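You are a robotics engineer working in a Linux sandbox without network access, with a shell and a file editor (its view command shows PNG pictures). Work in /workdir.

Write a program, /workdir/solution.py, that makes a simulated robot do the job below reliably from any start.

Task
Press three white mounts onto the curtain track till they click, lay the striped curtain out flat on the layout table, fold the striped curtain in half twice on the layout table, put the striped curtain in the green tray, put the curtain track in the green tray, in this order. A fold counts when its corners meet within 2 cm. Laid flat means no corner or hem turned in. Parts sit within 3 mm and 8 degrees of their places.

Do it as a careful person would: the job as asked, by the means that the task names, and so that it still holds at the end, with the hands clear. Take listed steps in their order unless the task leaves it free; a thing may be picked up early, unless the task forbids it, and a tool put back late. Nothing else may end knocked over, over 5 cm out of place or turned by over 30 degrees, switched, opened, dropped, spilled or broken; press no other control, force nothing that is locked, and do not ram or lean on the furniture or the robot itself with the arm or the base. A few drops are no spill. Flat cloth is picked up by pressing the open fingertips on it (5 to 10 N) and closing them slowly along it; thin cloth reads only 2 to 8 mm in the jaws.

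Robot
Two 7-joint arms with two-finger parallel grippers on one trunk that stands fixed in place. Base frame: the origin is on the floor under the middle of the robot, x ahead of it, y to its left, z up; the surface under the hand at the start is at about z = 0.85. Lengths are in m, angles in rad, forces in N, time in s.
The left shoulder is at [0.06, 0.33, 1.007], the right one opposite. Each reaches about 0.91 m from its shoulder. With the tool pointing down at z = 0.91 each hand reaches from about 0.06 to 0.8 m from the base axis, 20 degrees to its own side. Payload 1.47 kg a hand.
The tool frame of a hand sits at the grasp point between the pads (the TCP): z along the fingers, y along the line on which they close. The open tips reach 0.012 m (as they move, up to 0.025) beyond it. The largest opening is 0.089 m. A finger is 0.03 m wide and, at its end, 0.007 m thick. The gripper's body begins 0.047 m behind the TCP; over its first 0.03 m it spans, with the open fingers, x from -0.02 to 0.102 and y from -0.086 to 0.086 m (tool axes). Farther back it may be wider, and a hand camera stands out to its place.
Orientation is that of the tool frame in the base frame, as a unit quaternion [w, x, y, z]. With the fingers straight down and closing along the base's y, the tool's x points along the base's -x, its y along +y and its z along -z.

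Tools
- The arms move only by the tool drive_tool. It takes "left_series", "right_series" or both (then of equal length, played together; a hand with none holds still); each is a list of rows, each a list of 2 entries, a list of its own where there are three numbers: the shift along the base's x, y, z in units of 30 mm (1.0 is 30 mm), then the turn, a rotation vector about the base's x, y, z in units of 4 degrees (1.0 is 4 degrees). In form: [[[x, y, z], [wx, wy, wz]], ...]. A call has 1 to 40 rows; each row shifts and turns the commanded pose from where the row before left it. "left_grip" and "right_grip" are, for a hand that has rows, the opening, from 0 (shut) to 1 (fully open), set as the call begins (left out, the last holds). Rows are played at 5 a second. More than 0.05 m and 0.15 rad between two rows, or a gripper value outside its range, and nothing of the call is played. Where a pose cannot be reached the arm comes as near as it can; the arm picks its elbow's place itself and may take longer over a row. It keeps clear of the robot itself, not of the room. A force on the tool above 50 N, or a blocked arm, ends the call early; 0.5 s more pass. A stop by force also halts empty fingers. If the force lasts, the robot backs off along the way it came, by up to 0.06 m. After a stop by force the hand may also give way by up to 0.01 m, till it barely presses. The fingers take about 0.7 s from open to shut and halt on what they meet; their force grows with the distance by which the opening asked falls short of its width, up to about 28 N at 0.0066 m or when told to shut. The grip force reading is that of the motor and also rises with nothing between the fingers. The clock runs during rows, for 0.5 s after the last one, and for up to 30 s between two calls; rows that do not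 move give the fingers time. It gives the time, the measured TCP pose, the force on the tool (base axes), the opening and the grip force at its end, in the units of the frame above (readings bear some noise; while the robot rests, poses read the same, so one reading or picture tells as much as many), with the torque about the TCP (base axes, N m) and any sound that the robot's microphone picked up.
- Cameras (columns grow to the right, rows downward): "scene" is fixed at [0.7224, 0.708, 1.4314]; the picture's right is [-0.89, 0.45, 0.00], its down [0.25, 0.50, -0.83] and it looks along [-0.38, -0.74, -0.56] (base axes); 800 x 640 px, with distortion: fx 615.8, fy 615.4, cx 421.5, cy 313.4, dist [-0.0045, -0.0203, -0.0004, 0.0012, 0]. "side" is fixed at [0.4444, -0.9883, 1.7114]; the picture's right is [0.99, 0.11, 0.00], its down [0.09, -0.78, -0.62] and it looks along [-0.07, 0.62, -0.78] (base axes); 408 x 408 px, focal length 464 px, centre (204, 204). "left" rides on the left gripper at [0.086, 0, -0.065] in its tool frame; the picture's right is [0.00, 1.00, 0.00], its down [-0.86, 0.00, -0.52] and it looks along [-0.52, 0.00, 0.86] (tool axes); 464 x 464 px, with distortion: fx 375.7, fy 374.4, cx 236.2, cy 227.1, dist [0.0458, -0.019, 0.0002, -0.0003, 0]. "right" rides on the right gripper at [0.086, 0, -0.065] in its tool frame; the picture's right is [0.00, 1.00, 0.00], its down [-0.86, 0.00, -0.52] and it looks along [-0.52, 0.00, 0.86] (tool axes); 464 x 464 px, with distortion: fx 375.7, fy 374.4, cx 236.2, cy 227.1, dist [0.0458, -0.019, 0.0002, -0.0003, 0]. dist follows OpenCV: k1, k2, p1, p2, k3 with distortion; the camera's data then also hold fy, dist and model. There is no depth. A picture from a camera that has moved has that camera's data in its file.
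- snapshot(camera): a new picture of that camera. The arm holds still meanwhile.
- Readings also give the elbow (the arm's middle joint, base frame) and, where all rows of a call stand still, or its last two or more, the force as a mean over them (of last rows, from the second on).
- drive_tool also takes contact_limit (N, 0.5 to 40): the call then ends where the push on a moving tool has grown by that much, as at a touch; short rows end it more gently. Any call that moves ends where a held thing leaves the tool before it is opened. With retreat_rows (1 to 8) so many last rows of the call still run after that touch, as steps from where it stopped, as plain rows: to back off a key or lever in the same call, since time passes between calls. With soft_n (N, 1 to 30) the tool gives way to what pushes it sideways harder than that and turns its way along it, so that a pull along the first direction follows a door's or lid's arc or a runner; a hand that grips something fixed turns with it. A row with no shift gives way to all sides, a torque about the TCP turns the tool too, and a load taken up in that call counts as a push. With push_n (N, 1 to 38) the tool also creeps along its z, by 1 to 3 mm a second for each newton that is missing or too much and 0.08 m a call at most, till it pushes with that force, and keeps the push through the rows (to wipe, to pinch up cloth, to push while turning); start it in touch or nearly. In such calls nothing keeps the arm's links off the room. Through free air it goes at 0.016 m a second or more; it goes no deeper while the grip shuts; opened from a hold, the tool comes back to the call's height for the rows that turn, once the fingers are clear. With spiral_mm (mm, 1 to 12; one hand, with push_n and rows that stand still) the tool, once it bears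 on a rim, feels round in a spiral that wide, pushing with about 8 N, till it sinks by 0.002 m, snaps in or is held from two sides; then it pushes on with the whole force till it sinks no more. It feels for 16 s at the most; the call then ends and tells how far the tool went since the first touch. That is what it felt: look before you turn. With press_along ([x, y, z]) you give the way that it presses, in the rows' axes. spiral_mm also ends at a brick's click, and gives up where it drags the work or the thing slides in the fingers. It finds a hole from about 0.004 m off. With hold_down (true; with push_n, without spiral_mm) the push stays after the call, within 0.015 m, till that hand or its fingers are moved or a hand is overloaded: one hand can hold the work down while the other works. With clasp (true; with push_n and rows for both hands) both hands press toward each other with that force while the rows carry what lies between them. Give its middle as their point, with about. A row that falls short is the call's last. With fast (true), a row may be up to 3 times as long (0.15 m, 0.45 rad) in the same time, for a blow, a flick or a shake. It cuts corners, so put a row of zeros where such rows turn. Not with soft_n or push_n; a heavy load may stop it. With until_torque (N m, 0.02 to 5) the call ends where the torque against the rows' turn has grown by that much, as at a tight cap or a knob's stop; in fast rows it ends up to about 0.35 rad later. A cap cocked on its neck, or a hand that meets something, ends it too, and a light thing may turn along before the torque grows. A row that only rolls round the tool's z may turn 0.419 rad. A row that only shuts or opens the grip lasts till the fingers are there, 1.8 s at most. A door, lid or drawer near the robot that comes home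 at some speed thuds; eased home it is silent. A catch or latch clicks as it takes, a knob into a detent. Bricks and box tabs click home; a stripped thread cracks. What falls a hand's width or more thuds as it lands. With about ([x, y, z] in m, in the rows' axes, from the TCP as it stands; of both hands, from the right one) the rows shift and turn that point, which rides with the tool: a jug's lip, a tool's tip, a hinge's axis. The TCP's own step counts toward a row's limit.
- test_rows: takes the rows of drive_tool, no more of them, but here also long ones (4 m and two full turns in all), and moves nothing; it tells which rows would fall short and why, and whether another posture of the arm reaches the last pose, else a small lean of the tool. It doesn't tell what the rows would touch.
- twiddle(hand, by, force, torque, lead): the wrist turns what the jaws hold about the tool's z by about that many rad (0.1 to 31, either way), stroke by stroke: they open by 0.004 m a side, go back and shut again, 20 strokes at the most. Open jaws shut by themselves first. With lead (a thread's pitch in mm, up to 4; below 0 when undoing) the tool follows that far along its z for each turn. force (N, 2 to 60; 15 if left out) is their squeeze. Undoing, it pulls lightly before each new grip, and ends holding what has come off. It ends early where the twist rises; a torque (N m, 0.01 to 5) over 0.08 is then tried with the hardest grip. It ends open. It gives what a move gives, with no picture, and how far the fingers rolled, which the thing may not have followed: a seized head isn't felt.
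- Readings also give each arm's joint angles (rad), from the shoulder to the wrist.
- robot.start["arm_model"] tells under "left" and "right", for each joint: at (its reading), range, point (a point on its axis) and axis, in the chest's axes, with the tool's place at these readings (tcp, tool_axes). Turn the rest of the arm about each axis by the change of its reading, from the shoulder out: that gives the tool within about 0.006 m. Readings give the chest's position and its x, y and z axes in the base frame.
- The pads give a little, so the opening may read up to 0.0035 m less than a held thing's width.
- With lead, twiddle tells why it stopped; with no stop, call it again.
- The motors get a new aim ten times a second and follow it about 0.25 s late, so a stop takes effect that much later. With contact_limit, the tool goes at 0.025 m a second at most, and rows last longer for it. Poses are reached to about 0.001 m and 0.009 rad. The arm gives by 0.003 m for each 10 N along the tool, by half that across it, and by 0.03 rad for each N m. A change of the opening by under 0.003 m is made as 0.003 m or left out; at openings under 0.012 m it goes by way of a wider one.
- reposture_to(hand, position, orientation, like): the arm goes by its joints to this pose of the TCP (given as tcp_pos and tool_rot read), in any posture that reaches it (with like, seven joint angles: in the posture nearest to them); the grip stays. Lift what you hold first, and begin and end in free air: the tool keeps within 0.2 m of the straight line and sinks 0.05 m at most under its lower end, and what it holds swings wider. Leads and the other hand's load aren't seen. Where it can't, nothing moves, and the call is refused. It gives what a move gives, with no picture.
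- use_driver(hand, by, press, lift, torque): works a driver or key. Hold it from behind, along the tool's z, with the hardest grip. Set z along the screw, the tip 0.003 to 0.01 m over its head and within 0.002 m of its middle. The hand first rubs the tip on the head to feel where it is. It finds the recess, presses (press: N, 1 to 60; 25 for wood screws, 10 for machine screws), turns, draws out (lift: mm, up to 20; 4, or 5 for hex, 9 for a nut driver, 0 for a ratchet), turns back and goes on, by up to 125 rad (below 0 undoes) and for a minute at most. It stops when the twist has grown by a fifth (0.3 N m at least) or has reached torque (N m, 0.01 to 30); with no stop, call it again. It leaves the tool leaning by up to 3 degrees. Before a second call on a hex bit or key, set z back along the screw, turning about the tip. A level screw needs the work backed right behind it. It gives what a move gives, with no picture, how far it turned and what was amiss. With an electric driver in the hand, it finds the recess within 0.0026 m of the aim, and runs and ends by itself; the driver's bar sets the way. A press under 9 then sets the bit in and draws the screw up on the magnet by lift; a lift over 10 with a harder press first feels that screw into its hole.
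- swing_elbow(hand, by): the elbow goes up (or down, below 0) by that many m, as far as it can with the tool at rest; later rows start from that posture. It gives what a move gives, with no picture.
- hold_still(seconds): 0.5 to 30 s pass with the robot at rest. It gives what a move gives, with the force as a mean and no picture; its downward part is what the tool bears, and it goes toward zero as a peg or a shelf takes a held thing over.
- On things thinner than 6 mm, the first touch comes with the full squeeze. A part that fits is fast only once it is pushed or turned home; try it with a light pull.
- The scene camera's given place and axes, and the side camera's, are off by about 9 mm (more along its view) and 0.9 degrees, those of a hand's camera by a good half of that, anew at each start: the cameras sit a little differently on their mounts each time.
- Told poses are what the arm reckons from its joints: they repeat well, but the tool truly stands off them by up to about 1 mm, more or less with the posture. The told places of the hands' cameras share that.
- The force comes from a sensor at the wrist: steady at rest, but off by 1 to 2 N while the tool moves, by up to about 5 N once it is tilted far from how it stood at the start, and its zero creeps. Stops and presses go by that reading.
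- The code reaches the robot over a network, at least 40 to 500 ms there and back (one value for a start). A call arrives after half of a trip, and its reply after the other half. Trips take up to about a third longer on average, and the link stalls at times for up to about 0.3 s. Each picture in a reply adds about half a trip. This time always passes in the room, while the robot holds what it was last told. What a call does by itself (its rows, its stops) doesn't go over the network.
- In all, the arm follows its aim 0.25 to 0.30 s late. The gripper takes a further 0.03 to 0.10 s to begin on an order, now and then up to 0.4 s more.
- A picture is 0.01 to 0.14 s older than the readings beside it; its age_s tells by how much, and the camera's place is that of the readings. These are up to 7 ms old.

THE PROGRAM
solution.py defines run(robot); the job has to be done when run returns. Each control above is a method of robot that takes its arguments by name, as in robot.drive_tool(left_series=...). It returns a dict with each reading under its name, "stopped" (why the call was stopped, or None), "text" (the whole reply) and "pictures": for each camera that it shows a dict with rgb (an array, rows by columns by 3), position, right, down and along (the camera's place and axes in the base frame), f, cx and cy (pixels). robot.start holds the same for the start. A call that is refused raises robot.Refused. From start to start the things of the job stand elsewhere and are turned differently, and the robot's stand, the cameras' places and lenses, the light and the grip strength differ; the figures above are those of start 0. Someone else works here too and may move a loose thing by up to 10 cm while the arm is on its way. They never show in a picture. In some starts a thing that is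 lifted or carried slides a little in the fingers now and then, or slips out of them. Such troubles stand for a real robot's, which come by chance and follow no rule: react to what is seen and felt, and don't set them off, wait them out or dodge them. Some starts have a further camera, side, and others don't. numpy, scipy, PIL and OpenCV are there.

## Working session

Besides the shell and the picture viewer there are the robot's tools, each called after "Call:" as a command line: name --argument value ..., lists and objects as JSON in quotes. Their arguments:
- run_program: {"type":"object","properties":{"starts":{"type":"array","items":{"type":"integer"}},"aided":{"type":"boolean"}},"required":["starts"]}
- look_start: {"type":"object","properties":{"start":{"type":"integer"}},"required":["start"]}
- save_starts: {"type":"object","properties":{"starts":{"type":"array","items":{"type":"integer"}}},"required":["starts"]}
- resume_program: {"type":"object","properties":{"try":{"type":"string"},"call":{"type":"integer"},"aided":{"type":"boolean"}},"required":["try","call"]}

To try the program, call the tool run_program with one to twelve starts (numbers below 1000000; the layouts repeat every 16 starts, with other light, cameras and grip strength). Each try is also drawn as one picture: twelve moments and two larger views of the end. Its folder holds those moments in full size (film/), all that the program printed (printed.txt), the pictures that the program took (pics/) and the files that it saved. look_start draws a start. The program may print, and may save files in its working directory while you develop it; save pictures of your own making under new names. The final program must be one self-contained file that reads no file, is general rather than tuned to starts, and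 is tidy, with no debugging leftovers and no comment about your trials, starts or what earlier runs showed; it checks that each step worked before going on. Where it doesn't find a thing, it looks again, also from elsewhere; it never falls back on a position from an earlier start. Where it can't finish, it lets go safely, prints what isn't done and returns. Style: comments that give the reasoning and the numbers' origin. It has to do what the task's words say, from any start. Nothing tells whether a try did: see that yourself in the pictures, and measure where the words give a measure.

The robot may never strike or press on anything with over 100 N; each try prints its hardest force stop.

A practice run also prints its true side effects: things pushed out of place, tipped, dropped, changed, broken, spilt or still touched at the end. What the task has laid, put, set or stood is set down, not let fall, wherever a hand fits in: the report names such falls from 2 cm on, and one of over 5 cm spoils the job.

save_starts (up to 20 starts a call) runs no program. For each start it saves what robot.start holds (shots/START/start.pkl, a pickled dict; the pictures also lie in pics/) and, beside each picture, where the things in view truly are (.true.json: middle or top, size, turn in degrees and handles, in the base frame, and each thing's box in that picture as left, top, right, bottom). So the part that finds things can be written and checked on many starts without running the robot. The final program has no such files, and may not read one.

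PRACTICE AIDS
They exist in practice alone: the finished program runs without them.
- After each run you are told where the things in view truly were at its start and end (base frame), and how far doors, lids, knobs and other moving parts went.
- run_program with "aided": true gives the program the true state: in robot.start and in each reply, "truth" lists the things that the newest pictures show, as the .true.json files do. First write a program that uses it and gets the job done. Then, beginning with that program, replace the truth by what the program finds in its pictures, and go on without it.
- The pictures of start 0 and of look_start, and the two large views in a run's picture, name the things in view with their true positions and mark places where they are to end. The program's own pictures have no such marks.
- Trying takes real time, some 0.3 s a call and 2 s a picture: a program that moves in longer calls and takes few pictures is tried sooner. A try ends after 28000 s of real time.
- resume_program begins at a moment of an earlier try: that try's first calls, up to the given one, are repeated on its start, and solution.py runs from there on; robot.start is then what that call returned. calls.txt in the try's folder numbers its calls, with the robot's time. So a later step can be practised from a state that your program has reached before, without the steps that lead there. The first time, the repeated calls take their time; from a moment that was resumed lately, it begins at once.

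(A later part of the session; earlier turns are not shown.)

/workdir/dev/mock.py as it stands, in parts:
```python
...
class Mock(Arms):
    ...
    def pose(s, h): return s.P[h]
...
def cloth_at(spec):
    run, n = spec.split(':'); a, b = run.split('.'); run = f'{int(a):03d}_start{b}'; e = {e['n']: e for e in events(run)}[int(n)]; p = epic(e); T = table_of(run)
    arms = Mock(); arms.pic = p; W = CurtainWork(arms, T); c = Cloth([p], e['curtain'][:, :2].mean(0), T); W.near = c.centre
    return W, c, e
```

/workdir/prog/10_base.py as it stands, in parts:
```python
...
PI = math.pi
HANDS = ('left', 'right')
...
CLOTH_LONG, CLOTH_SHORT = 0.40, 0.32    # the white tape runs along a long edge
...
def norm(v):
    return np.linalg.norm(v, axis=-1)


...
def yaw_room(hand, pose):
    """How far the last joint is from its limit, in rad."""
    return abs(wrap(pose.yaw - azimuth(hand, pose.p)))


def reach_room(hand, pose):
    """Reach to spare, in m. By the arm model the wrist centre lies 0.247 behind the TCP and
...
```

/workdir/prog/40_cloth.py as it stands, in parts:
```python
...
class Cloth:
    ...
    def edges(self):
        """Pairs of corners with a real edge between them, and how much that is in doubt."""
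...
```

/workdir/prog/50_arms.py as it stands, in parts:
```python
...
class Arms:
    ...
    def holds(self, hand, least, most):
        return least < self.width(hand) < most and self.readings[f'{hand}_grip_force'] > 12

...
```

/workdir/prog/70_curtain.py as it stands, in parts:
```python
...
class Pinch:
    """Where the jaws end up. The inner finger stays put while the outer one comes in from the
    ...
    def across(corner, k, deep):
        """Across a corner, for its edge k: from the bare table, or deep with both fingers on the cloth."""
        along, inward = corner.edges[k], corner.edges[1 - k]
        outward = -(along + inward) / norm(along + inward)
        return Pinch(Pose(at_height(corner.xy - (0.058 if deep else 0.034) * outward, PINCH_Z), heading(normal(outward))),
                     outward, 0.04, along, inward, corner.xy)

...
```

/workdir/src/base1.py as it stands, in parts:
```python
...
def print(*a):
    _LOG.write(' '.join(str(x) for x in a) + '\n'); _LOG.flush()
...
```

```bash
cd /workdir; cat prog/60_track.py
```

```text
# ---------------------------------------------------------------------------------- track and mounts

LIFT = 0.042        # clears mounts and track, yet a slip does no harm
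TRACK_LIFT = 0.05   # the track's ends have to clear the tray's rim even if it sags in the jaws
JAWS = 0.042        # opening on the way down to a part: 8 mm of play a side or more
PITCHES = (0, -0.2, 0.2, -0.35, 0.35, -0.5, 0.5)    # tilting the fingers outward adds reach


def fingers(pose, opening=JAWS):
    """Points on the outline of the two fingertips."""
    return pose.drawn_back(-TIP).p[:2] + np.array(
        [side * (opening / 2 + out) * normal(unit(pose.yaw)) + along * FINGER / 2 * unit(pose.yaw)
         for side in (-1, 1) for out in (-0.006, 0.008) for along in (-1, 0, 1)])


class Scene:
    """Track, mounts and free room, as one survey shows them."""

    def __init__(self, pictures, first=None, mistaken=()):
        self.table = table = Table(pictures)
        self.track = find_track(pictures, (0.55, 0.0), (0.38, 0.65))
        self.loose, self.bare = [], []
        if self.track is None:
            return
        plan, taken = table.plan, list(mistaken)
        for number in (-1, 0, 1):
            if has_mount(pictures, self.track.stud(number)):
                taken.append(self.track.stud(number))
            else:
                self.bare.append(number)
        for picture in pictures:
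            for xy in find_mounts([picture], picture.position, 0.34):
                if all(norm(xy - other) > 0.015 for other in taken) and self.track.distance(xy) > 0.013 \
                        and xy[0] > table.edge:
                    taken.append(xy)
                    self.loose.append(Mount.resting(xy))
        away = lambda spots: np.min([norm(plan.xy - xy) for xy in spots], 0, initial=1) > 0.026
        cloth = (table.to_curtain == 0) | ((table.to_curtain < 0.035) & ~plan.wood & plan.seen & away(taken))
        self.to_cloth = plan.distance(cloth) - plan.distance(~cloth)
        # Whatever else is white before anything has been touched is paint.
        self.paint = first.paint if first else \
            (plan.grey > 0.3) & away(taken) & (self.track.distance(plan.xy) > 0.02)
        if len(self.loose) < len(self.bare):
            unknown = (plan.grey > 0.5) & ~self.misleading(plan.xy, plan.xy) & away(taken) \
                & (table.clearance > 0.01) & (self.to_cloth > 0) & (plan.xy[..., 0] > table.edge)
            self.loose += self.toppled(pictures, plan.blurred(unknown, 0.006) > 0.3)

    def painted(self, xy):
        return self.table.plan.sample(self.paint, xy) > 0.5

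    def misleading(self, ground, xy):
        return self.painted(ground) | (self.table.plan.sample(self.to_cloth, xy) < -0.01) \
            | (self.track.distance(xy) < TRACK_WIDTH / 2 + 0.001)

    def toppled(self, pictures, unknown):
        """As many mounts as are missing, from among the white patches that nothing explains."""
        fits = []
        for index in cv2.connectedComponentsWithStats(unknown.astype(np.uint8))[3][1:]:
            xy = self.table.plan.place(index[::-1])
            fits.append(max((inspect_mount(picture, xy, self.misleading) for picture in pictures
                             if abs(picture.position[1] - xy[1]) < 0.27),
                            key=lambda fit: fit[0], default=(0, None)))
        fits.sort(key=lambda fit: -fit[0])
        return [mount for score, mount in fits[:len(self.bare) - len(self.loose)] if score > 0.52]

    def room(self, points, mount=None, track=True):
        """The least distance of the points from anything but that mount (and the track)."""
        gaps = [self.table.room(points), self.table.plan.sample(self.to_cloth, points).min()]
        gaps += [norm(points - other.head[:2]).min() - (0.013 if other.upright() else 0.02)
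                 for other in self.loose if other is not mount]
        if track:
            gaps.append(self.track.distance(points).min() - TRACK_WIDTH / 2 - 0.002)
        return min(gaps)

    def way(self, start, end):
        """A point by way of which something carried low gets round the curtain."""
        def cost(via):
            line = np.concatenate([np.linspace(start, via, 20), np.linspace(via, end, 20)])
            gap = self.table.plan.sample(self.to_cloth, line)
            return norm(via - start) + norm(end - via) + np.maximum(0.06 - gap, 0).sum()
        return min([(start + end) / 2] + grid(np.arange(0.4, 0.65, 0.04), np.arange(-0.2, 0.4, 0.04)),
                   key=cost)


class TrackWork:
    """Everything that is done with the track and its mounts."""

    def __init__(self, arms):
        self.arms = arms
        self.first = None       # the scene before anything was touched
        self.mistaken = []      # spots that looked like a mount only from afar
        self.misses = 0         # grasps in a row that failed; the next is then made another way

    def survey(self):
        """A scene with the track and all three mounts in it, or as many as can be found."""
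        scenes = []
        for attempt in range(3):
            scene = Scene(self.arms.survey(attempt), self.first, self.mistaken)
            if scene.track:
                self.first = self.first or scene
                scenes.append(scene)
                if len(scene.loose) >= len(scene.bare):
                    break
        if not scenes:
            raise GiveUp('the track is nowhere to be seen')
        return max(scenes, key=lambda scene: len(scene.loose) - len(scene.bare))

    def fit_mounts(self):
        for _ in range(24):
            scene = self.survey()
            if not scene.bare and self.arms.clicks >= 3:
                return scene
            if not self.workable(scene.track):
                self.move_track(scene, self.work_place(scene))
            elif not scene.bare:
                self.press_all(scene.track)
            elif scene.loose:
                self.fit_one(scene)
            elif self.mistaken:
                self.mistaken = []
            else:
                CurtainWork(self.arms, scene.table).pull_aside(scene.track)     # it may hide a mount
        raise GiveUp('not all mounts have clicked')

    @staticmethod
    def workable(track, spare=0.008):
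        """Whether either hand gets above every stud with its fingers upright."""
        return all(reach_room(hand, Pose(at_height(track.stud(number), 0.93), 0)) > spare
                   for hand in HANDS for number in (-1, 1))

    def work_place(self, scene):
        places = [Track(xy, angle) for xy in grid(np.arange(0.38, 0.6, 0.02), np.arange(-0.12, 0.1, 0.03))
                  for angle in np.arange(0, PI, PI / 12)]
        return max((place for place in places if self.workable(place, 0.02)),
                   key=lambda place: min(scene.room(place.outline(), track=False), 0.06)
                   - 0.01 * norm(place.centre - scene.track.centre))

    def choose(self, ways, what):
        """The cheapest of these ways, or after misses one further down the list."""
        ways = sorted(ways, key=lambda way: way[0])
        if not ways:
            raise GiveUp(f'{what} is out of reach')
        return ways[3 * self.misses % len(ways)]

    # -- carrying

    def take(self, hand, pose, width, opening=JAWS):
        """Go down round a part and shut the jaws; True if they hold something of that width.
        Cloth that is caught with it does not show in the width, but pulls at the hand."""
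        arms = self.arms
        arms.settle({hand: pose.drawn_back(0.035)}, 0.001)
        if not arms.move({hand: pose}, opening, contact_limit=6):
            arms.stay([hand], 0, rest=2)
            if arms.holds(hand, width - 0.002, width + 0.001) and norm(arms.force(hand)[:2]) < 7:
                self.misses = 0
                return True
        self.misses += 1
        self.let_go(hand)
        return False

    def carry(self, hand, path, width):
        """False if the part has slipped out on the way."""
        self.arms.move({hand: path}, step=0.03, rest=1)
        return self.arms.holds(hand, width - 0.003, width + 0.003)

    def put_down(self, hand, pose):
        """Lower what the hand holds till it stands, let go and lift the hand clear."""
        self.arms.move({hand: pose.up(0.012)})
        self.arms.move({hand: pose.up(-0.008)}, contact_limit=4)
        self.let_go(hand)

    def let_go(self, hand):
        self.arms.stay([hand], min(self.arms.width(hand) + 0.014, JAWS))
        self.arms.move({hand: self.arms.pose(hand).drawn_back(0.05)})

    # -- the track

    @staticmethod
    def track_grasp(centre, offset, yaw, pitch, roll=0.0):
        """A pose across the track, with the lowest corner of a fingertip 3 mm above the table."""
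        tip = at_height(centre + offset * unit(yaw), TABLE + 0.0035 + FINGER / 2 * abs(pitch) + 0.016 * abs(roll))
        return Pose(tip, yaw, pitch * unit(yaw) + roll * normal(unit(yaw))).drawn_back(TIP)

    def track_grasps(self, scene, place, floor, detour):
        """All ways (cost, hand, yaw, offset, pitch, roll, pose at the end) to move the track there."""
        # Clear of the studs, and as near the middle as may be, so that it hangs level.
        offsets = [way * offset for offset in (0.038, 0.075, 0.146) for way in (-1, 1)]
        yaws = (scene.track.angle, scene.track.angle + PI)
        for hand, yaw, offset, pitch, roll in product(HANDS, yaws, offsets, PITCHES, (0, -0.15, 0.15)):
            grasp = legal(hand, self.track_grasp(scene.track.centre, offset, yaw, pitch, roll))
            for turned in (place.angle, place.angle + PI):
                end = legal(hand, self.track_grasp(place.centre, offset, turned, pitch).up(floor - TABLE))
                if feasible(hand, grasp.up(LIFT), end.up(LIFT), end.up(LIFT).shifted(detour)):
                    cramped = max(0.01 - scene.room(fingers(grasp), track=False), 0)
                    cost = 10 * abs(offset) + abs(pitch) + 5 * abs(roll) + 100 * cramped \
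                        + 0.1 * abs(end.yaw - grasp.yaw)
                    yield cost, hand, yaw, offset, pitch, roll, end

    def move_track(self, scene, place, floor=TABLE, detour=(0, 0)):
        """Try once to move the track to a place, coming in from `detour` off it. The next look
        tells whether that worked."""
        arms = self.arms
        _, hand, yaw, offset, pitch, roll, end = self.choose(
            self.track_grasps(scene, place, floor, detour), 'the track')
        grasp = legal(hand, self.track_grasp(scene.track.centre, offset, yaw, pitch, roll))
        arms.travel({hand: grasp.drawn_back(0.08)}, JAWS)
        guess = Track(scene.track.centre + np.clip(offset, -0.075, 0.075) * unit(yaw), yaw)
        stretch = fit_track_edges([arms.look(hand)], guess, 0.022)
        if stretch is None:
            self.misses += 1
            return
        grasp = grasp.at(grasp.p + at_height(stretch.centre - guess.centre, 0))
        path = [pose.z(grasp.p[2] + TRACK_LIFT) for pose in (grasp, end.shifted(detour), end)]
        if self.take(hand, grasp, TRACK_WIDTH, 0.032 if roll else JAWS) and self.carry(hand, path, TRACK_WIDTH):
            self.put_down(hand, end)

    def park_track(self):
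        """Get the finished track out of the curtain's way, beyond the tray; returns the table."""
        for _ in range(8):
            scene = self.fit_mounts()
            if scene.track.outline()[:, 1].max() < -0.23:
                return scene.table
            places = [Track(xy, angle) for xy in grid(np.arange(0.5, 0.75, 0.01), (-0.41,))
                      for angle in (PI / 2 - 0.2, PI / 2, PI / 2 + 0.2)]
            place = max(places, key=lambda place: min(scene.room(place.outline(), track=False), 0.06)
                        - 0.01 * place.centre[0])
            self.move_track(scene, place, detour=(-0.045, 0.28))       # round the tray's corner
        raise GiveUp('the track could not be moved out of the way')

    def into_tray(self, tray):
        """Lay the track along the left wall of the tray, beside the curtain."""
        place = Track(tray.across(0.094), tray.angle)
        for _ in range(8):
            scene = Scene(look_at_tray(self.arms), self.first)
            if scene.track is None:
                scene = self.survey()
            if tray.holds(scene.track.outline()):
                return
            self.move_track(scene, place, TRAY_FLOOR)
        raise GiveUp('the track is not in the tray')

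    # -- mounts

    @staticmethod
    def mount_grasps(scene, mounts):
        """All ways (cost, hand, mount, yaw, pitch, shift, room for the fingers) to take one of these."""
        for mount in mounts:
            yaws, pitches, shifts, best = np.arange(0, 2 * PI, PI / 12), PITCHES, (0, -0.008, 0.008), 0
            if mount.on_side():     # the fingers should point at its foot, to be tilted back later
                yaws, shifts, best = (heading(-mount.axis), heading(mount.axis)), (0,), 0.35
            elif not mount.upright():
                pitches, shifts, best = (0.2,), (0,), 0.2
            for yaw, pitch, shift in product(yaws, pitches, shifts):
                pose = mount.grasp(yaw, pitch, shift)
                room = scene.room(fingers(pose), mount)
                for hand in HANDS:
                    if feasible(hand, pose.up(LIFT)):
                        cost = 2 * abs(pitch - best) + 40 * abs(shift) + 100 * max(0.012 - room, 0) \
                            + norm(mount.head[:2] - SHOULDER[hand][:2]) - 0.1 * yaw_room(hand, pose) \
                            + 5 * (mount.axis[:2] @ unit(yaw) > 0.5)
                        yield cost, hand, mount, yaw, pitch, shift, room

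    def fit_one(self, scene):
        """Try once to fit a mount, or first to stand it where it can be taken upright."""
        arms, mounts = self.arms, scene.loose
        for _ in range(3):
            _, hand, mount, yaw, pitch, shift, room = self.choose(self.mount_grasps(scene, mounts), 'a mount')
            if room < 0.002 and scene.track.distance(mount.head[:2]) < 0.045:
                return self.move_track(scene, self.work_place(scene))
            arms.travel({hand: mount.grasp(yaw, pitch, shift).drawn_back(0.055)}, JAWS)
            score, seen = inspect_mount(arms.look(hand), mount.head, scene.misleading)
            if score < 0.5:
                return self.mistaken.append(mount.head[:2])
            if seen.axis @ mount.axis > 0.9:
                break
            scene.loose[scene.loose.index(mount)], mounts = seen, [seen]
        else:
            return None
        if seen.on_side():
            yaw += wrap(heading(seen.axis) - heading(mount.axis))
        if not self.take(hand, legal(hand, seen.grasp(yaw, pitch, shift)), MOUNT_HEAD):
            return None
        mount.head, mount.axis, grasp = seen.head, seen.axis, arms.pose(hand)
        if not (seen.upright() and pitch == 0 and self.seat(scene, hand, mount, grasp)) \
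                and arms.holds(hand, MOUNT_HEAD - 0.004, MOUNT_HEAD + 0.004):
            self.stand_mount(scene, hand, mount, grasp)
        return None

    def stand_mount(self, scene, hand, mount, grasp):
        """Set the held mount on a free spot where it is easy to take. One that has toppled is
        tilted back by 1 rad or more on the way, and drops onto its foot (or side) from there."""
        here = self.arms.pose(hand)
        behind = np.array([0, 0] if mount.upright() else [0, 0.05, 0.1])[:, None]   # room for the hand
        spot = max(grid(np.arange(0.5, 0.68, 0.02), np.arange(-0.1, 0.3, 0.02) * SIDE[hand]),
                   key=lambda xy: min(scene.room(xy - behind * unit(azimuth(hand, xy)), mount), 0.06)
                   + min(reach_room(hand, Pose(at_height(xy, 0.93), 0)), 0.04)
                   - 0.02 * norm(xy - here.p[:2]) - 0.03 * scene.painted(ring(xy, 0.015)).mean())
        end = here.at(at_height(spot, grasp.p[2]))
        if mount.axis[:2] @ unit(grasp.yaw) > 0.5:      # could only be taken the wrong way round
            end = replace(end, yaw=azimuth(hand, spot) + SIDE[hand] * PI / 2)
        elif not mount.upright():
            pitch = max(grasp.lean @ unit(grasp.yaw) - ON_SIDE, -1.0)
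            end = pitched(Mount.resting(spot).head, azimuth(hand, spot) + PI, pitch, norm(mount.head - grasp.p))
        end = legal(hand, end)
        if self.carry(hand, [here.z(grasp.p[2] + LIFT), end.up(LIFT)], MOUNT_HEAD):
            self.put_down(hand, end)

    def seat(self, scene, hand, mount, grasp):
        """Put the held mount on a bare stud and press it; False if the hand still has it."""
        arms, track = self.arms, scene.track
        # The jaws centre the mount between them; along their width it stays where it stood.
        offset = (grasp.p - mount.head)[:2] @ unit(grasp.yaw)
        below_tcp = grasp.p[2] - TABLE - MOUNT_HEIGHT
        dot = find_held_mount(arms.look(hand), below_tcp, abs(offset) + 0.005)
        # Hover across the track and 25 mm past the stud, so that the camera sees it.
        hovers = [(number, legal(hand, Pose(at_height(track.stud(number) + (0.025 + offset) * unit(yaw),
                                                      grasp.p[2] + LIFT), yaw)))
                  for number in scene.bare for yaw in (track.angle - PI / 2, track.angle + PI / 2)]
        number, hover = max(hovers, key=lambda way: min(yaw_room(hand, way[1]), 0.8)
                            + min(reach_room(hand, way[1]), 0.02) * 30
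                            - 0.05 * abs(way[1].yaw - grasp.yaw))
        via = grasp.toward(hover, 0.5).at(at_height(scene.way(grasp.p[:2], hover.p[:2]), hover.p[2]))
        if not (self.carry(hand, [grasp.up(LIFT), via, hover], MOUNT_HEAD) and arms.settle({hand: hover}, 0.003)):
            return False
        picture = arms.look(hand)
        stud, dot_now = find_stud(picture, track, number), find_held_mount(picture, below_tcp, 0.02)
        # If the mount has slid in the jaws, one picture cannot tell which way.
        slid = dot is not None and (dot_now is None or norm(dot_now - dot) > 0.0035)
        if stud is None or slid:
            return False
        home = hover.at(at_height(stud + offset * unit(hover.yaw), grasp.p[2] + TRACK_TOP - TABLE))
        start = home.up(STUD_HEIGHT + 0.003)
        if not self.carry(hand, [home.z(hover.p[2]), start], MOUNT_HEAD) or arms.force(hand)[2] > 5:
            return False
        arms.settle({hand: start}, 0.0004)
        if not (arms.arrived({hand: start}, 0.0015) and self.press(hand, home)):
            return False
        self.let_go(hand)
        return True

    def press(self, hand, home):
        """Press the held mount till it clicks; True if it has gone down over the stud."""
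        arms, clicks = self.arms, self.arms.clicks
        down = lambda: arms.pose(hand).p[2] < home.p[2] + 0.003
        arms.move({hand: home.up(0.001)}, contact_limit=4)
        if not down():      # it bears on the stud's top or chamfer
            arms.stay([hand], push_n=25, spiral_mm=4)
        for force in (25, 35):
            if arms.clicks == clicks and down():
                arms.stay([hand], rest=5, push_n=force)
        return arms.holds(hand, MOUNT_HEAD - 0.004, MOUNT_HEAD + 0.004) and (arms.clicks > clicks or down())

    def press_all(self, track):
        """Press the mounts that sit on the studs with shut fingertips till all have clicked."""
        arms = self.arms
        for number in (-1, 0, 1):
            if arms.clicks < 3:
                hand = 'left' if track.stud(number)[1] > 0 else 'right'
                top = Pose(at_height(track.stud(number), TRACK_TOP + MOUNT_HEIGHT + TIP), PI)
                arms.travel({hand: top.up(0.015)}, 0)
                arms.move({hand: legal(hand, top)}, contact_limit=4)
                arms.stay([hand], rest=5, push_n=30)
        arms.clicks = max(arms.clicks, 3)       # what takes 30 N without a sound is home already


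def look_at_tray(arms):
    arms.travel({'right': overhead((0.48, -0.46), 1.3)})
    return [arms.look('right')]
```

```bash
cd /workdir/dev; cat t37.py; cat t38.py; sed -n 1,60p mock.py; grep -n "cloth\|> lay\|> drag\|< pinch" ../runs/064_start16/log.txt | grep -v "^.*T curtain" | cut -c1-420
```

```text
# lay ways after every drag / lay
from t21 import *
for run in runs(*sys.argv[1:]):
    for e in events(run):
        if not any(x.startswith('< cloth') for x in e['after']) or e['curtain'] is None or e['stage'] != 'look': continue
        t = e['curtain'][:, :2]
        if min(norm(t[i] - t[j]) for i in range(4) for j in range(i)) < 0.05: continue
        c = Cloth([epic(e)], t.mean(0), table_of(run)); ways = sorted(CurtainWork.lay_holds(c), key=lambda h: h.cost)
        f = lambda h: ' '.join('%d:%d' % (norm(t - p.corner).argmin(), 1000 * norm(t - p.corner).min()) for p in h.pinches.values())
        print(run[1:], e['n'], 'flaw %.3f' % c.flaw(), 'spread %.2f' % c.spread(), ' | '.join('%.1f L%.2f %s' % (h.cost, h.length, f(h)) for h in ways[:3]))
from mock import *
W, c, e = cloth_at('60.7:182'); W.arms.call = lambda *a, **k: None
print(e['curtain'][:, :2].tolist(), W.table.edge)
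ways = W.fold_holds(c, 0); print([(h.cost, h.turns, h.insets().round(3).tolist()) for h in ways]); W.fold(min(ways, key=lambda h: h.cost), 0, 0)
class C:
    def __init__(s, b): s.b = np.array(b)
    def quadrangle(s): return s.b, 0
e0 = W.table.edge
ways = W.fold_holds(C([[e0+0.07, -0.163], [e0+0.275, -0.163], [e0+0.275, 0.163], [e0+0.07, 0.163]]), 1); print([(h.cost, h.turns, h.insets().round(3).tolist()) for h in ways]); W.fold(min(ways, key=lambda h: h.cost), 0.17, PI/2)
print(W.near)
from t21 import *
class Mock(Arms):
    def __init__(s): s.P = {h: legal(h, PARK[h]) for h in HANDS}; s.w = dict.fromkeys(HANDS, OPEN); s.pics = []; s.say = True
    def pose(s, h): return s.P[h]
    def width(s, h): return max(s.w[h], 0.002)
    def unwind(s, *a): pass
    def look(s, h): return s.pics.pop(0) if s.pics else s.pic
    def move(s, paths, opening=None, **k):
        n = max(len(p) if isinstance(p, list) else 1 for p in paths.values())
        for i in range(n):
            t = ''
            for h, p in paths.items():
                p = p[i] if isinstance(p, list) else p; s.P[h] = p
                t += f' {h[0]} {(p.p * 1000).round().astype(int).tolist()} yaw {p.yaw:.2f} room {yaw_room(h, p):.2f} {reach_room(h, p):.3f}' + (' ILLEGAL' if abs(legal(h, p).yaw - p.yaw) > 1 else '') + (' lean' if norm(p.lean) else '')
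            if s.say: print(t, '' if opening is None else round(opening, 3))
        for h in paths:
            if opening is not None: s.w[h] = opening
def cloth_at(spec):
    run, n = spec.split(':'); a, b = run.split('.'); run = f'{int(a):03d}_start{b}'; e = {e['n']: e for e in events(run)}[int(n)]; p = epic(e); T = table_of(run)
    arms = Mock(); arms.pic = p; W = CurtainWork(arms, T); c = Cloth([p], e['curtain'][:, :2].mean(0), T); W.near = c.centre
    return W, c, e
521:> lay_flat
530:< cloth flaw 0.234 rag 0.026 box [[0.26, 0.092], [0.44, 0.025], [0.431, 0.236], [0.262, 0.265]] corners [([0.237, 0.148], 0, 0), ([0.341, 0.043], 0, 0), ([0.43, 0.026], 1, 0), ([0.415, 0.251], 1, 0), ([0.319, 0.271], 0, 0), ([0.252, 0.204], 0, 0)]
531:> drag
569:< pinch True
597:< cloth flaw 0.141 rag 0.021 box [[0.259, -0.035], [0.353, -0.283], [0.565, 0.021], [0.261, 0.172]] corners [([0.354, -0.265], 1, 0), ([0.553, 0.013], 1, 1), ([0.265, 0.154], 0, 1), ([0.242, 0.054], 0, 0)]
598:> lay
636:< pinch True
686:< cloth flaw 0.040 rag 0.027 box [[0.193, -0.177], [0.593, -0.17], [0.616, 0.146], [0.21, 0.154]] corners [([0.197, -0.177], 1, 1), ([0.554, -0.176], 1, 0), ([0.605, -0.123], 0, 0), ([0.609, 0.152], 0, 1), ([0.213, 0.152], 0, 1)]
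687:> lay
725:< pinch True
775:< cloth flaw 0.045 rag 0.030 box [[0.259, -0.254], [0.637, -0.144], [0.609, 0.162], [0.202, 0.082]] corners [([0.26, -0.244], 1, 1), ([0.564, -0.183], 1, 0), ([0.637, -0.109], 0, 0), ([0.608, 0.158], 0, 1), ([0.205, 0.081], 0, 1)]
776:> lay
814:< pinch True
864:< cloth flaw 0.052 rag 0.027 box [[0.329, -0.241], [0.665, -0.127], [0.588, 0.169], [0.203, 0.031]] corners [([0.38, -0.24], 1, 0), ([0.661, -0.07], 0, 0), ([0.606, 0.153], 0, 1), ([0.213, 0.031], 0, 1)]
```

```bash
cd /workdir/dev; cat > t40.py <<'E'
from mock import *
W, c, e = cloth_at(sys.argv[1])
t = e['curtain'][:, :2]; print(t.round(3).tolist())
for a, b, doubt in c.edges():
    print('edge', a.xy.round(3), b.xy.round(3), a.taped, b.taped, a.clear, b.clear, 'doubt %.2f' % doubt, 'len %.3f' % norm(a.xy - b.xy))
    short = a.taped != b.taped
    length, drop = (CLOTH_SHORT, CLOTH_LONG) if short else (CLOTH_LONG, CLOTH_SHORT)
    pinches = [Pinch.across(a, 0, short or not a.clear), Pinch.across(b, 1, not (short and b.clear))]
    for h in holds(pinches, length, drop, doubt + (not short)): print('   ', h.cost, h.turns, h.pinches['right'].corner is a.xy)
    for p in pinches:
        for hand in HANDS: print('      ', hand, p.pose.p.round(3), 'reach %.3f' % reach_room(hand, p.pose), 'yaw', [round(yaw_room(hand, replace(p.pose, yaw=p.pose.yaw + x)), 2) for x in (0, PI)])
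E
grep -n "snaps" ../runs/064_start16/log.txt | sed -n '20,30p' | cut -c1-80; python3 t40.py 64.16:164
```

```text
231:[58 snaps  {'camera': 'right'} t=77 real 1]  
238:[60 snaps  {'camera': 'right'} t=80 real 2]  
251:[63 snaps  {'camera': 'left'} t=86 real 2]  
269:[67 snaps  {'camera': 'left'} t=91 real 1]  
278:[69 snaps  {'camera': 'left'} t=95 real 2]  
329:[80 snaps  {'camera': 'left'} t=110 real 1]  
332:[81 snaps  {'camera': 'right'} t=110 real 1]  
339:[83 snaps  {'camera': 'right'} t=113 real 2]  
352:[86 snaps  {'camera': 'right'} t=118 real 1]  
370:[90 snaps  {'camera': 'right'} t=122 real 1]  
379:[92 snaps  {'camera': 'right'} t=126 real 2]  
[[0.606, 0.15], [0.211, 0.152], [0.197, -0.176], [0.554, -0.131]]
edge [ 0.197 -0.177] [ 0.554 -0.176] True True True False doubt 1.84 len 0.357
    3.1565389490083193 {'left': -1, 'right': -2} False
    3.1558883514561833 {'left': 0, 'right': -1} True
       left [ 0.22  -0.151  0.879] reach 0.202 yaw [0.52, 2.62]
       right [ 0.22  -0.151  0.879] reach 0.447 yaw [1.57, 1.57]
       left [ 0.518 -0.13   0.879] reach 0.063 yaw [1.45, 1.69]
       right [ 0.518 -0.13   0.879] reach 0.209 yaw [0.25, 2.89]
edge [ 0.197 -0.177] [ 0.606 -0.121] True False True False doubt 1.90 len 0.412
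    2.2427020274427454 {'left': -1, 'right': -2} False
    2.1887845186672483 {'left': 0, 'right': -1} True
       left [ 0.236 -0.133  0.879] reach 0.213 yaw [0.48, 2.66]
       right [ 0.236 -0.133  0.879] reach 0.427 yaw [1.57, 1.57]
       left [ 0.552 -0.099  0.879] reach 0.060 yaw [1.9, 1.24]
       right [ 0.552 -0.099  0.879] reach 0.166 yaw [0.75, 2.4]
edge [ 0.554 -0.176] [0.609 0.153] True False False True doubt 1.70 len 0.333
    1.7322041406680924 {'left': -1, 'right': -1} True
       left [ 0.518 -0.13   0.879] reach 0.063 yaw [1.45, 1.69]
       right [ 0.518 -0.13   0.879] reach 0.209 yaw [0.25, 2.89]
       left [0.59  0.125 0.879] reach 0.143 yaw [2.9, 0.24]
       right [0.59  0.125 0.879] reach 0.016 yaw [1.82, 1.32]
edge [ 0.606 -0.121] [0.609 0.153] False False False True doubt 1.58 len 0.274
    2.5867664381861815 {'left': -1, 'right': -2} True
       left [ 0.552 -0.099  0.879] reach 0.060 yaw [1.9, 1.24]
       right [ 0.552 -0.099  0.879] reach 0.166 yaw [0.75, 2.4]
       left [0.576 0.105 0.879] reach 0.148 yaw [2.94, 0.2]
       right [0.576 0.105 0.879] reach 0.038 yaw [1.83, 1.31]
edge [0.609 0.153] [0.213 0.152] False False True True doubt 0.05 len 0.396
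    1.3599211297588427 {'left': 0, 'right': -1} False
       left [0.59  0.125 0.879] reach 0.143 yaw [2.9, 0.24]
       right [0.59  0.125 0.879] reach 0.016 yaw [1.82, 1.32]
       left [0.253 0.11  0.879] reach 0.402 yaw [1.54, 1.61]
       right [0.253 0.11  0.879] reach 0.228 yaw [2.74, 0.4]
edge [0.213 0.152] [ 0.197 -0.177] False True True True doubt 0.07 len 0.329
    0.08342830091986425 {'left': 0, 'right': -2} False
       left [0.253 0.11  0.879] reach 0.402 yaw [1.54, 1.61]
       right [0.253 0.11  0.879] reach 0.228 yaw [2.74, 0.4]
       left [ 0.22  -0.151  0.879] reach 0.202 yaw [0.52, 2.62]
       right [ 0.22  -0.151  0.879] reach 0.447 yaw [1.57, 1.57]
```

```bash
cd /workdir/runs; grep -h "TRIAL" 064_*/log.txt | sed 's/\[\[[0-9-]*, [0-9-]*\], \[.*//' | awk '{k=$2$3$4$5$6; $1=$2=$3=$4=$5=$6=""; a[k]=a[k] $0} END {for (k in a) print k, a[k]}' | sed 's/  */ /g; s/\[\[/(/g; s/\]\]/)/g; s/, /,/g' | sort | cut -c1-260; cat ../dev/f3.py; cd ../dev; python3 f3.py 064
```

```text
(0.034,12,0,0,4) (8.0,10.0],[1.5,10.4) (2.4,2.9) (2.6,2.0) (2.2,9.6],[2.2,9.6) (2.7,3.4) (2.1,2.1) (1.9,1.9) (0.0,2.1) (2.1,2.1) (2.8,2.0)
(0.04,12,0,0,4) (4.0,3.3) (2.6,9.9],[2.6,8.3) (2.3,2.6) (3.0,10.0],[3.0,10.0) (2.3,1.9) (1.9,2.7) (2.9,8.4],[2.9,8.4) (2.5,9.1],[2.5,2.9) (1.9,2.2) (3.2,3.2) (2.8,9.1],[2.8,3.2) (2.4,2.4) (2.7,3.3) (2.0,3.6) (2.4,9.6],[2.4,9.2)
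(0.04,4.5,0,0,4) (3.2,10.0],[3.2,10.0) (2.4,9.9],[2.4,9.9) (3.3,3.3) (2.2,1.9) (2.5,10.1],[2.5,10.1) (3.0,3.3) (2.8,2.1) (2.4,9.5],[2.4,9.1) (2.7,10.5],[2.7,10.5) (2.8,9.2],[2.8,9.6)
(0.04,7,0,0,1) (3.6,9.5],[3.6,9.5) (2.4,3.3) (2.6,8.9],[2.6,9.2) (3.7,10.0],[3.7,10.0) (3.4,9.9],[3.4,9.9) (3.6,3.6) (2.3,2.8) (2.8,10.5],[2.8,10.5) (3.6,10.5],[3.6,10.5) (6.4,10.0],[2.4,10.0)
(0.04,7,0,0,4) (2.0,8.8],[2.0,8.3) (8.0,8.3],[2.7,3.2) (2.9,3.3) (2.9,3.3) (2.3,2.0) (2.6,2.6) (2.2,9.6],[2.2,9.6) (2.2,3.3) (2.7,2.3) (1.9,2.3) (2.9,2.9) (2.9,9.7],[2.9,9.7) (1.9,1.9) (3.0,3.3) (3.2,2.3) (2.8,2.8) (3.8,4.6) (2.4,9.5],[2.4,9.5) (2.7,2.1) (2.4,
(0.04,7,0,0.3,4) (2.7,3.2) (3.3,2.9) (2.2,3.3) (2.7,2.7) (9.7,3.2],[9.7,3.2) (1.9,3.3) (2.3,2.8) (2.4,3.2) (3.3,3.6) (2.8,2.8)
(0.04,7,1,0,4) (3.2,10.0],[3.2,10.0) (2.9,2.9) (2.0,3.3) (3.0,9.6],[3.0,9.6) (1.9,8.0],[1.9,8.0) (2.5,3.6) (3.0,3.3) (2.8,2.3) (3.2,9.5],[3.2,9.5) (8.4,9.9],[7.5,10.5) (2.4,3.2)
(0.046,7,0,0,4) (2.7,9.5],[2.7,9.5) (2.9,3.3) (3.6,9.6],[3.6,9.6) (2.3,3.3) (3.3,3.3) (3.0,9.9],[3.0,9.9) (3.0,3.3) (2.8,3.2) (2.8,10.1],[2.8,10.1) (3.6,10.5],[3.6,10.8) (2.8,9.6],[2.8,9.6) (2.8,3.2)
(0.05,12,0,0,4) (6.8,10.4],[2.7,10.0) (3.3,3.3) (3.0,10.7],[3.0,10.0) (3.0,3.0) (2.5,10.1],[2.5,10.1) (10.0,3.3],[9.6,3.3) (2.3,2.8) (3.8,10.1],[3.8,10.1) (2.7,10.5],[2.7,10.5) (2.8,9.6],[2.8,8.8)
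(0.05,7,0,0.3,4) (2.7,3.6) (8.4,3.5],[2.9,3.5) (3.3,3.3) (1.9,3.3) (6.5,2.7],[2.7,2.7) (2.9,3.2) (3.0,3.3) (2.8,3.2) (3.3,3.6) (2.8,3.6)
(0.052,7,1,0,4) (2.4,9.2],[2.4,8.8) (4.0,3.3) (4.3,3.3) (4.1,9.2],[3.7,9.2) (2.7,2.7) (2.9,3.2) (3.3,3.3) (2.8,3.9) (5.3,10.5],[5.3,10.5) (2.4,3.2)
(0.06,7,0,0,4) (3.2,8.8],[3.2,9.2) (2.9,9.7],[2.9,9.7) (2.3,3.3) (2.7,2.7) (2.9,9.7],[2.9,9.7) (6.7,3.3],[2.2,3.3) (2.8,2.8) (2.4,9.5],[2.4,9.5) (2.7,9.6],[2.7,9.6) (2.4,2.8)
# signed fold errors: f3.py 064
import sys, re, ast, glob, numpy as np
np.set_printoptions(legacy='1.25')
for f in sorted(glob.glob(f'/workdir/runs/{sys.argv[1]}_start*/log.txt'), key=lambda f: int(f.split('start')[1].split('/')[0])):
    head = open(f.replace('log.txt', 'printed.txt')).read().split('parked')[0]
    on = False; rows = []; k = 0
    for l in open(f):
        if l.startswith('> fold '): on = True; rows = []; k += 1
        elif l.startswith('> look') and on:
            on = False
            flat = rows[0]; shut = [r for r in rows if len(r[0]) == 2 and max(h[1] for h in r[0].values()) < 12]
            hang = [r for r in shut if r[0]['l'][0][2] > 120]
            if not hang: continue
            hang = hang[0]; end = rows[-1][1]; s = [r for r in shut if r[0]['l'][0][2] < 15][0]
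            d = lambda c, i, j, a: int(c[i][a] - c[j][a])
            if k == 1: print(f.split('/')[-2][1:].replace('_start', '.'), head, 'w', [h[1] for h in hang[0].values()], 'shut far-near', [int(s[1][i][0] + s[1][j][0] - 2 * s[0][h][0][0]) for h, i, j in (('l', 0, 1), ('r', 3, 2))],
                  'hang dz', d(hang[1], 1, 0, 2), d(hang[1], 2, 3, 2), 'dy', d(hang[1], 1, 0, 1), d(hang[1], 2, 3, 1), '| end top-bottom dx', d(end, 1, 0, 0), d(end, 2, 3, 0), 'dy', d(end, 1, 0, 1), d(end, 2, 3, 1), 'z', end[:, 2].astype(int).tolist())
        if not on: continue
        if l.startswith('['): cur = {h: (np.array(ast.literal_eval(p)) * 1000 - (0, 0, 875), round(float(w) * 1000, 1)) for h, p, w in re.findall(r'\| ([lr]) (\[[^\]]*\]) F\[[^\]]*\] w([\d.]+)', l)}
        if l.startswith('   T curtain'): rows.append((cur, np.array(ast.literal_eval(l[l.index('[['):l.index(']]') + 2])) * 1000 - (0, 0, 850)))
64.3 (0.04, 0.04) 0 0.12  w [2.1, 2.1] shut far-near [-20, 4] hang dz -9 -6 dy 0 -19 | end top-bottom dx -3 -2 dy -16 -13 z [8, 4, 1, 1]
64.7 (0.046, 0.04) 0.4 0.12  w [2.0, 2.4] shut far-near [0, -2] hang dz 8 -3 dy -9 -4 | end top-bottom dx 21 -3 dy 0 3 z [11, 9, 4, 1]
64.13 (0.035, 0.04) 0 0  w [2.0, 2.0] shut far-near [0, -9] hang dz -4 -7 dy -12 -19 | end top-bottom dx 0 -4 dy -12 -6 z [1, 2, 1, 1]
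64.14 (0.04, 0.04) 0.4 0  w [2.0, 2.4] shut far-near [3, -3] hang dz -4 -5 dy -12 -11 | end top-bottom dx -4 -1 dy -14 -9 z [2, 6, 5, 1]
64.17 (0.035, 0.04) 0.4 0.12  w [2.0, 2.0] shut far-near [1, -7] hang dz -3 -3 dy -10 -16 | end top-bottom dx -3 0 dy -10 -10 z [4, 2, 7, 1]
64.18 (0.04, 0.04) 0 0  w [1.9, 1.9] shut far-near [-1, 0] hang dz -1 1 dy -5 -10 | end top-bottom dx 0 1 dy -11 -6 z [1, 2, 2, 1]
64.20 (0.046, 0.04) 0.4 0  w [2.3, 1.9] shut far-near [-1, -3] hang dz -6 0 dy -8 -7 | end top-bottom dx -3 -1 dy -9 -4 z [2, 7, 5, 1]
64.22 (0.035, 0.04) 0 0.12  w [2.1, 2.1] shut far-near [1, 2] hang dz -3 -1 dy -13 -12 | end top-bottom dx 1 0 dy -15 -8 z [2, 5, 4, 1]
64.24 (0.04, 0.04) 0.4 0.12  w [1.9, 1.9] shut far-near [1, -7] hang dz -6 -6 dy -10 -18 | end top-bottom dx -3 -2 dy -13 -11 z [1, 9, 4, 1]
64.26 (0.035, 0.04) 0.4 0  w [2.1, 2.1] shut far-near [-2, -3] hang dz -8 -1 dy -14 -9 | end top-bottom dx -4 0 dy -12 -5 z [8, 2, 2, 1]
```

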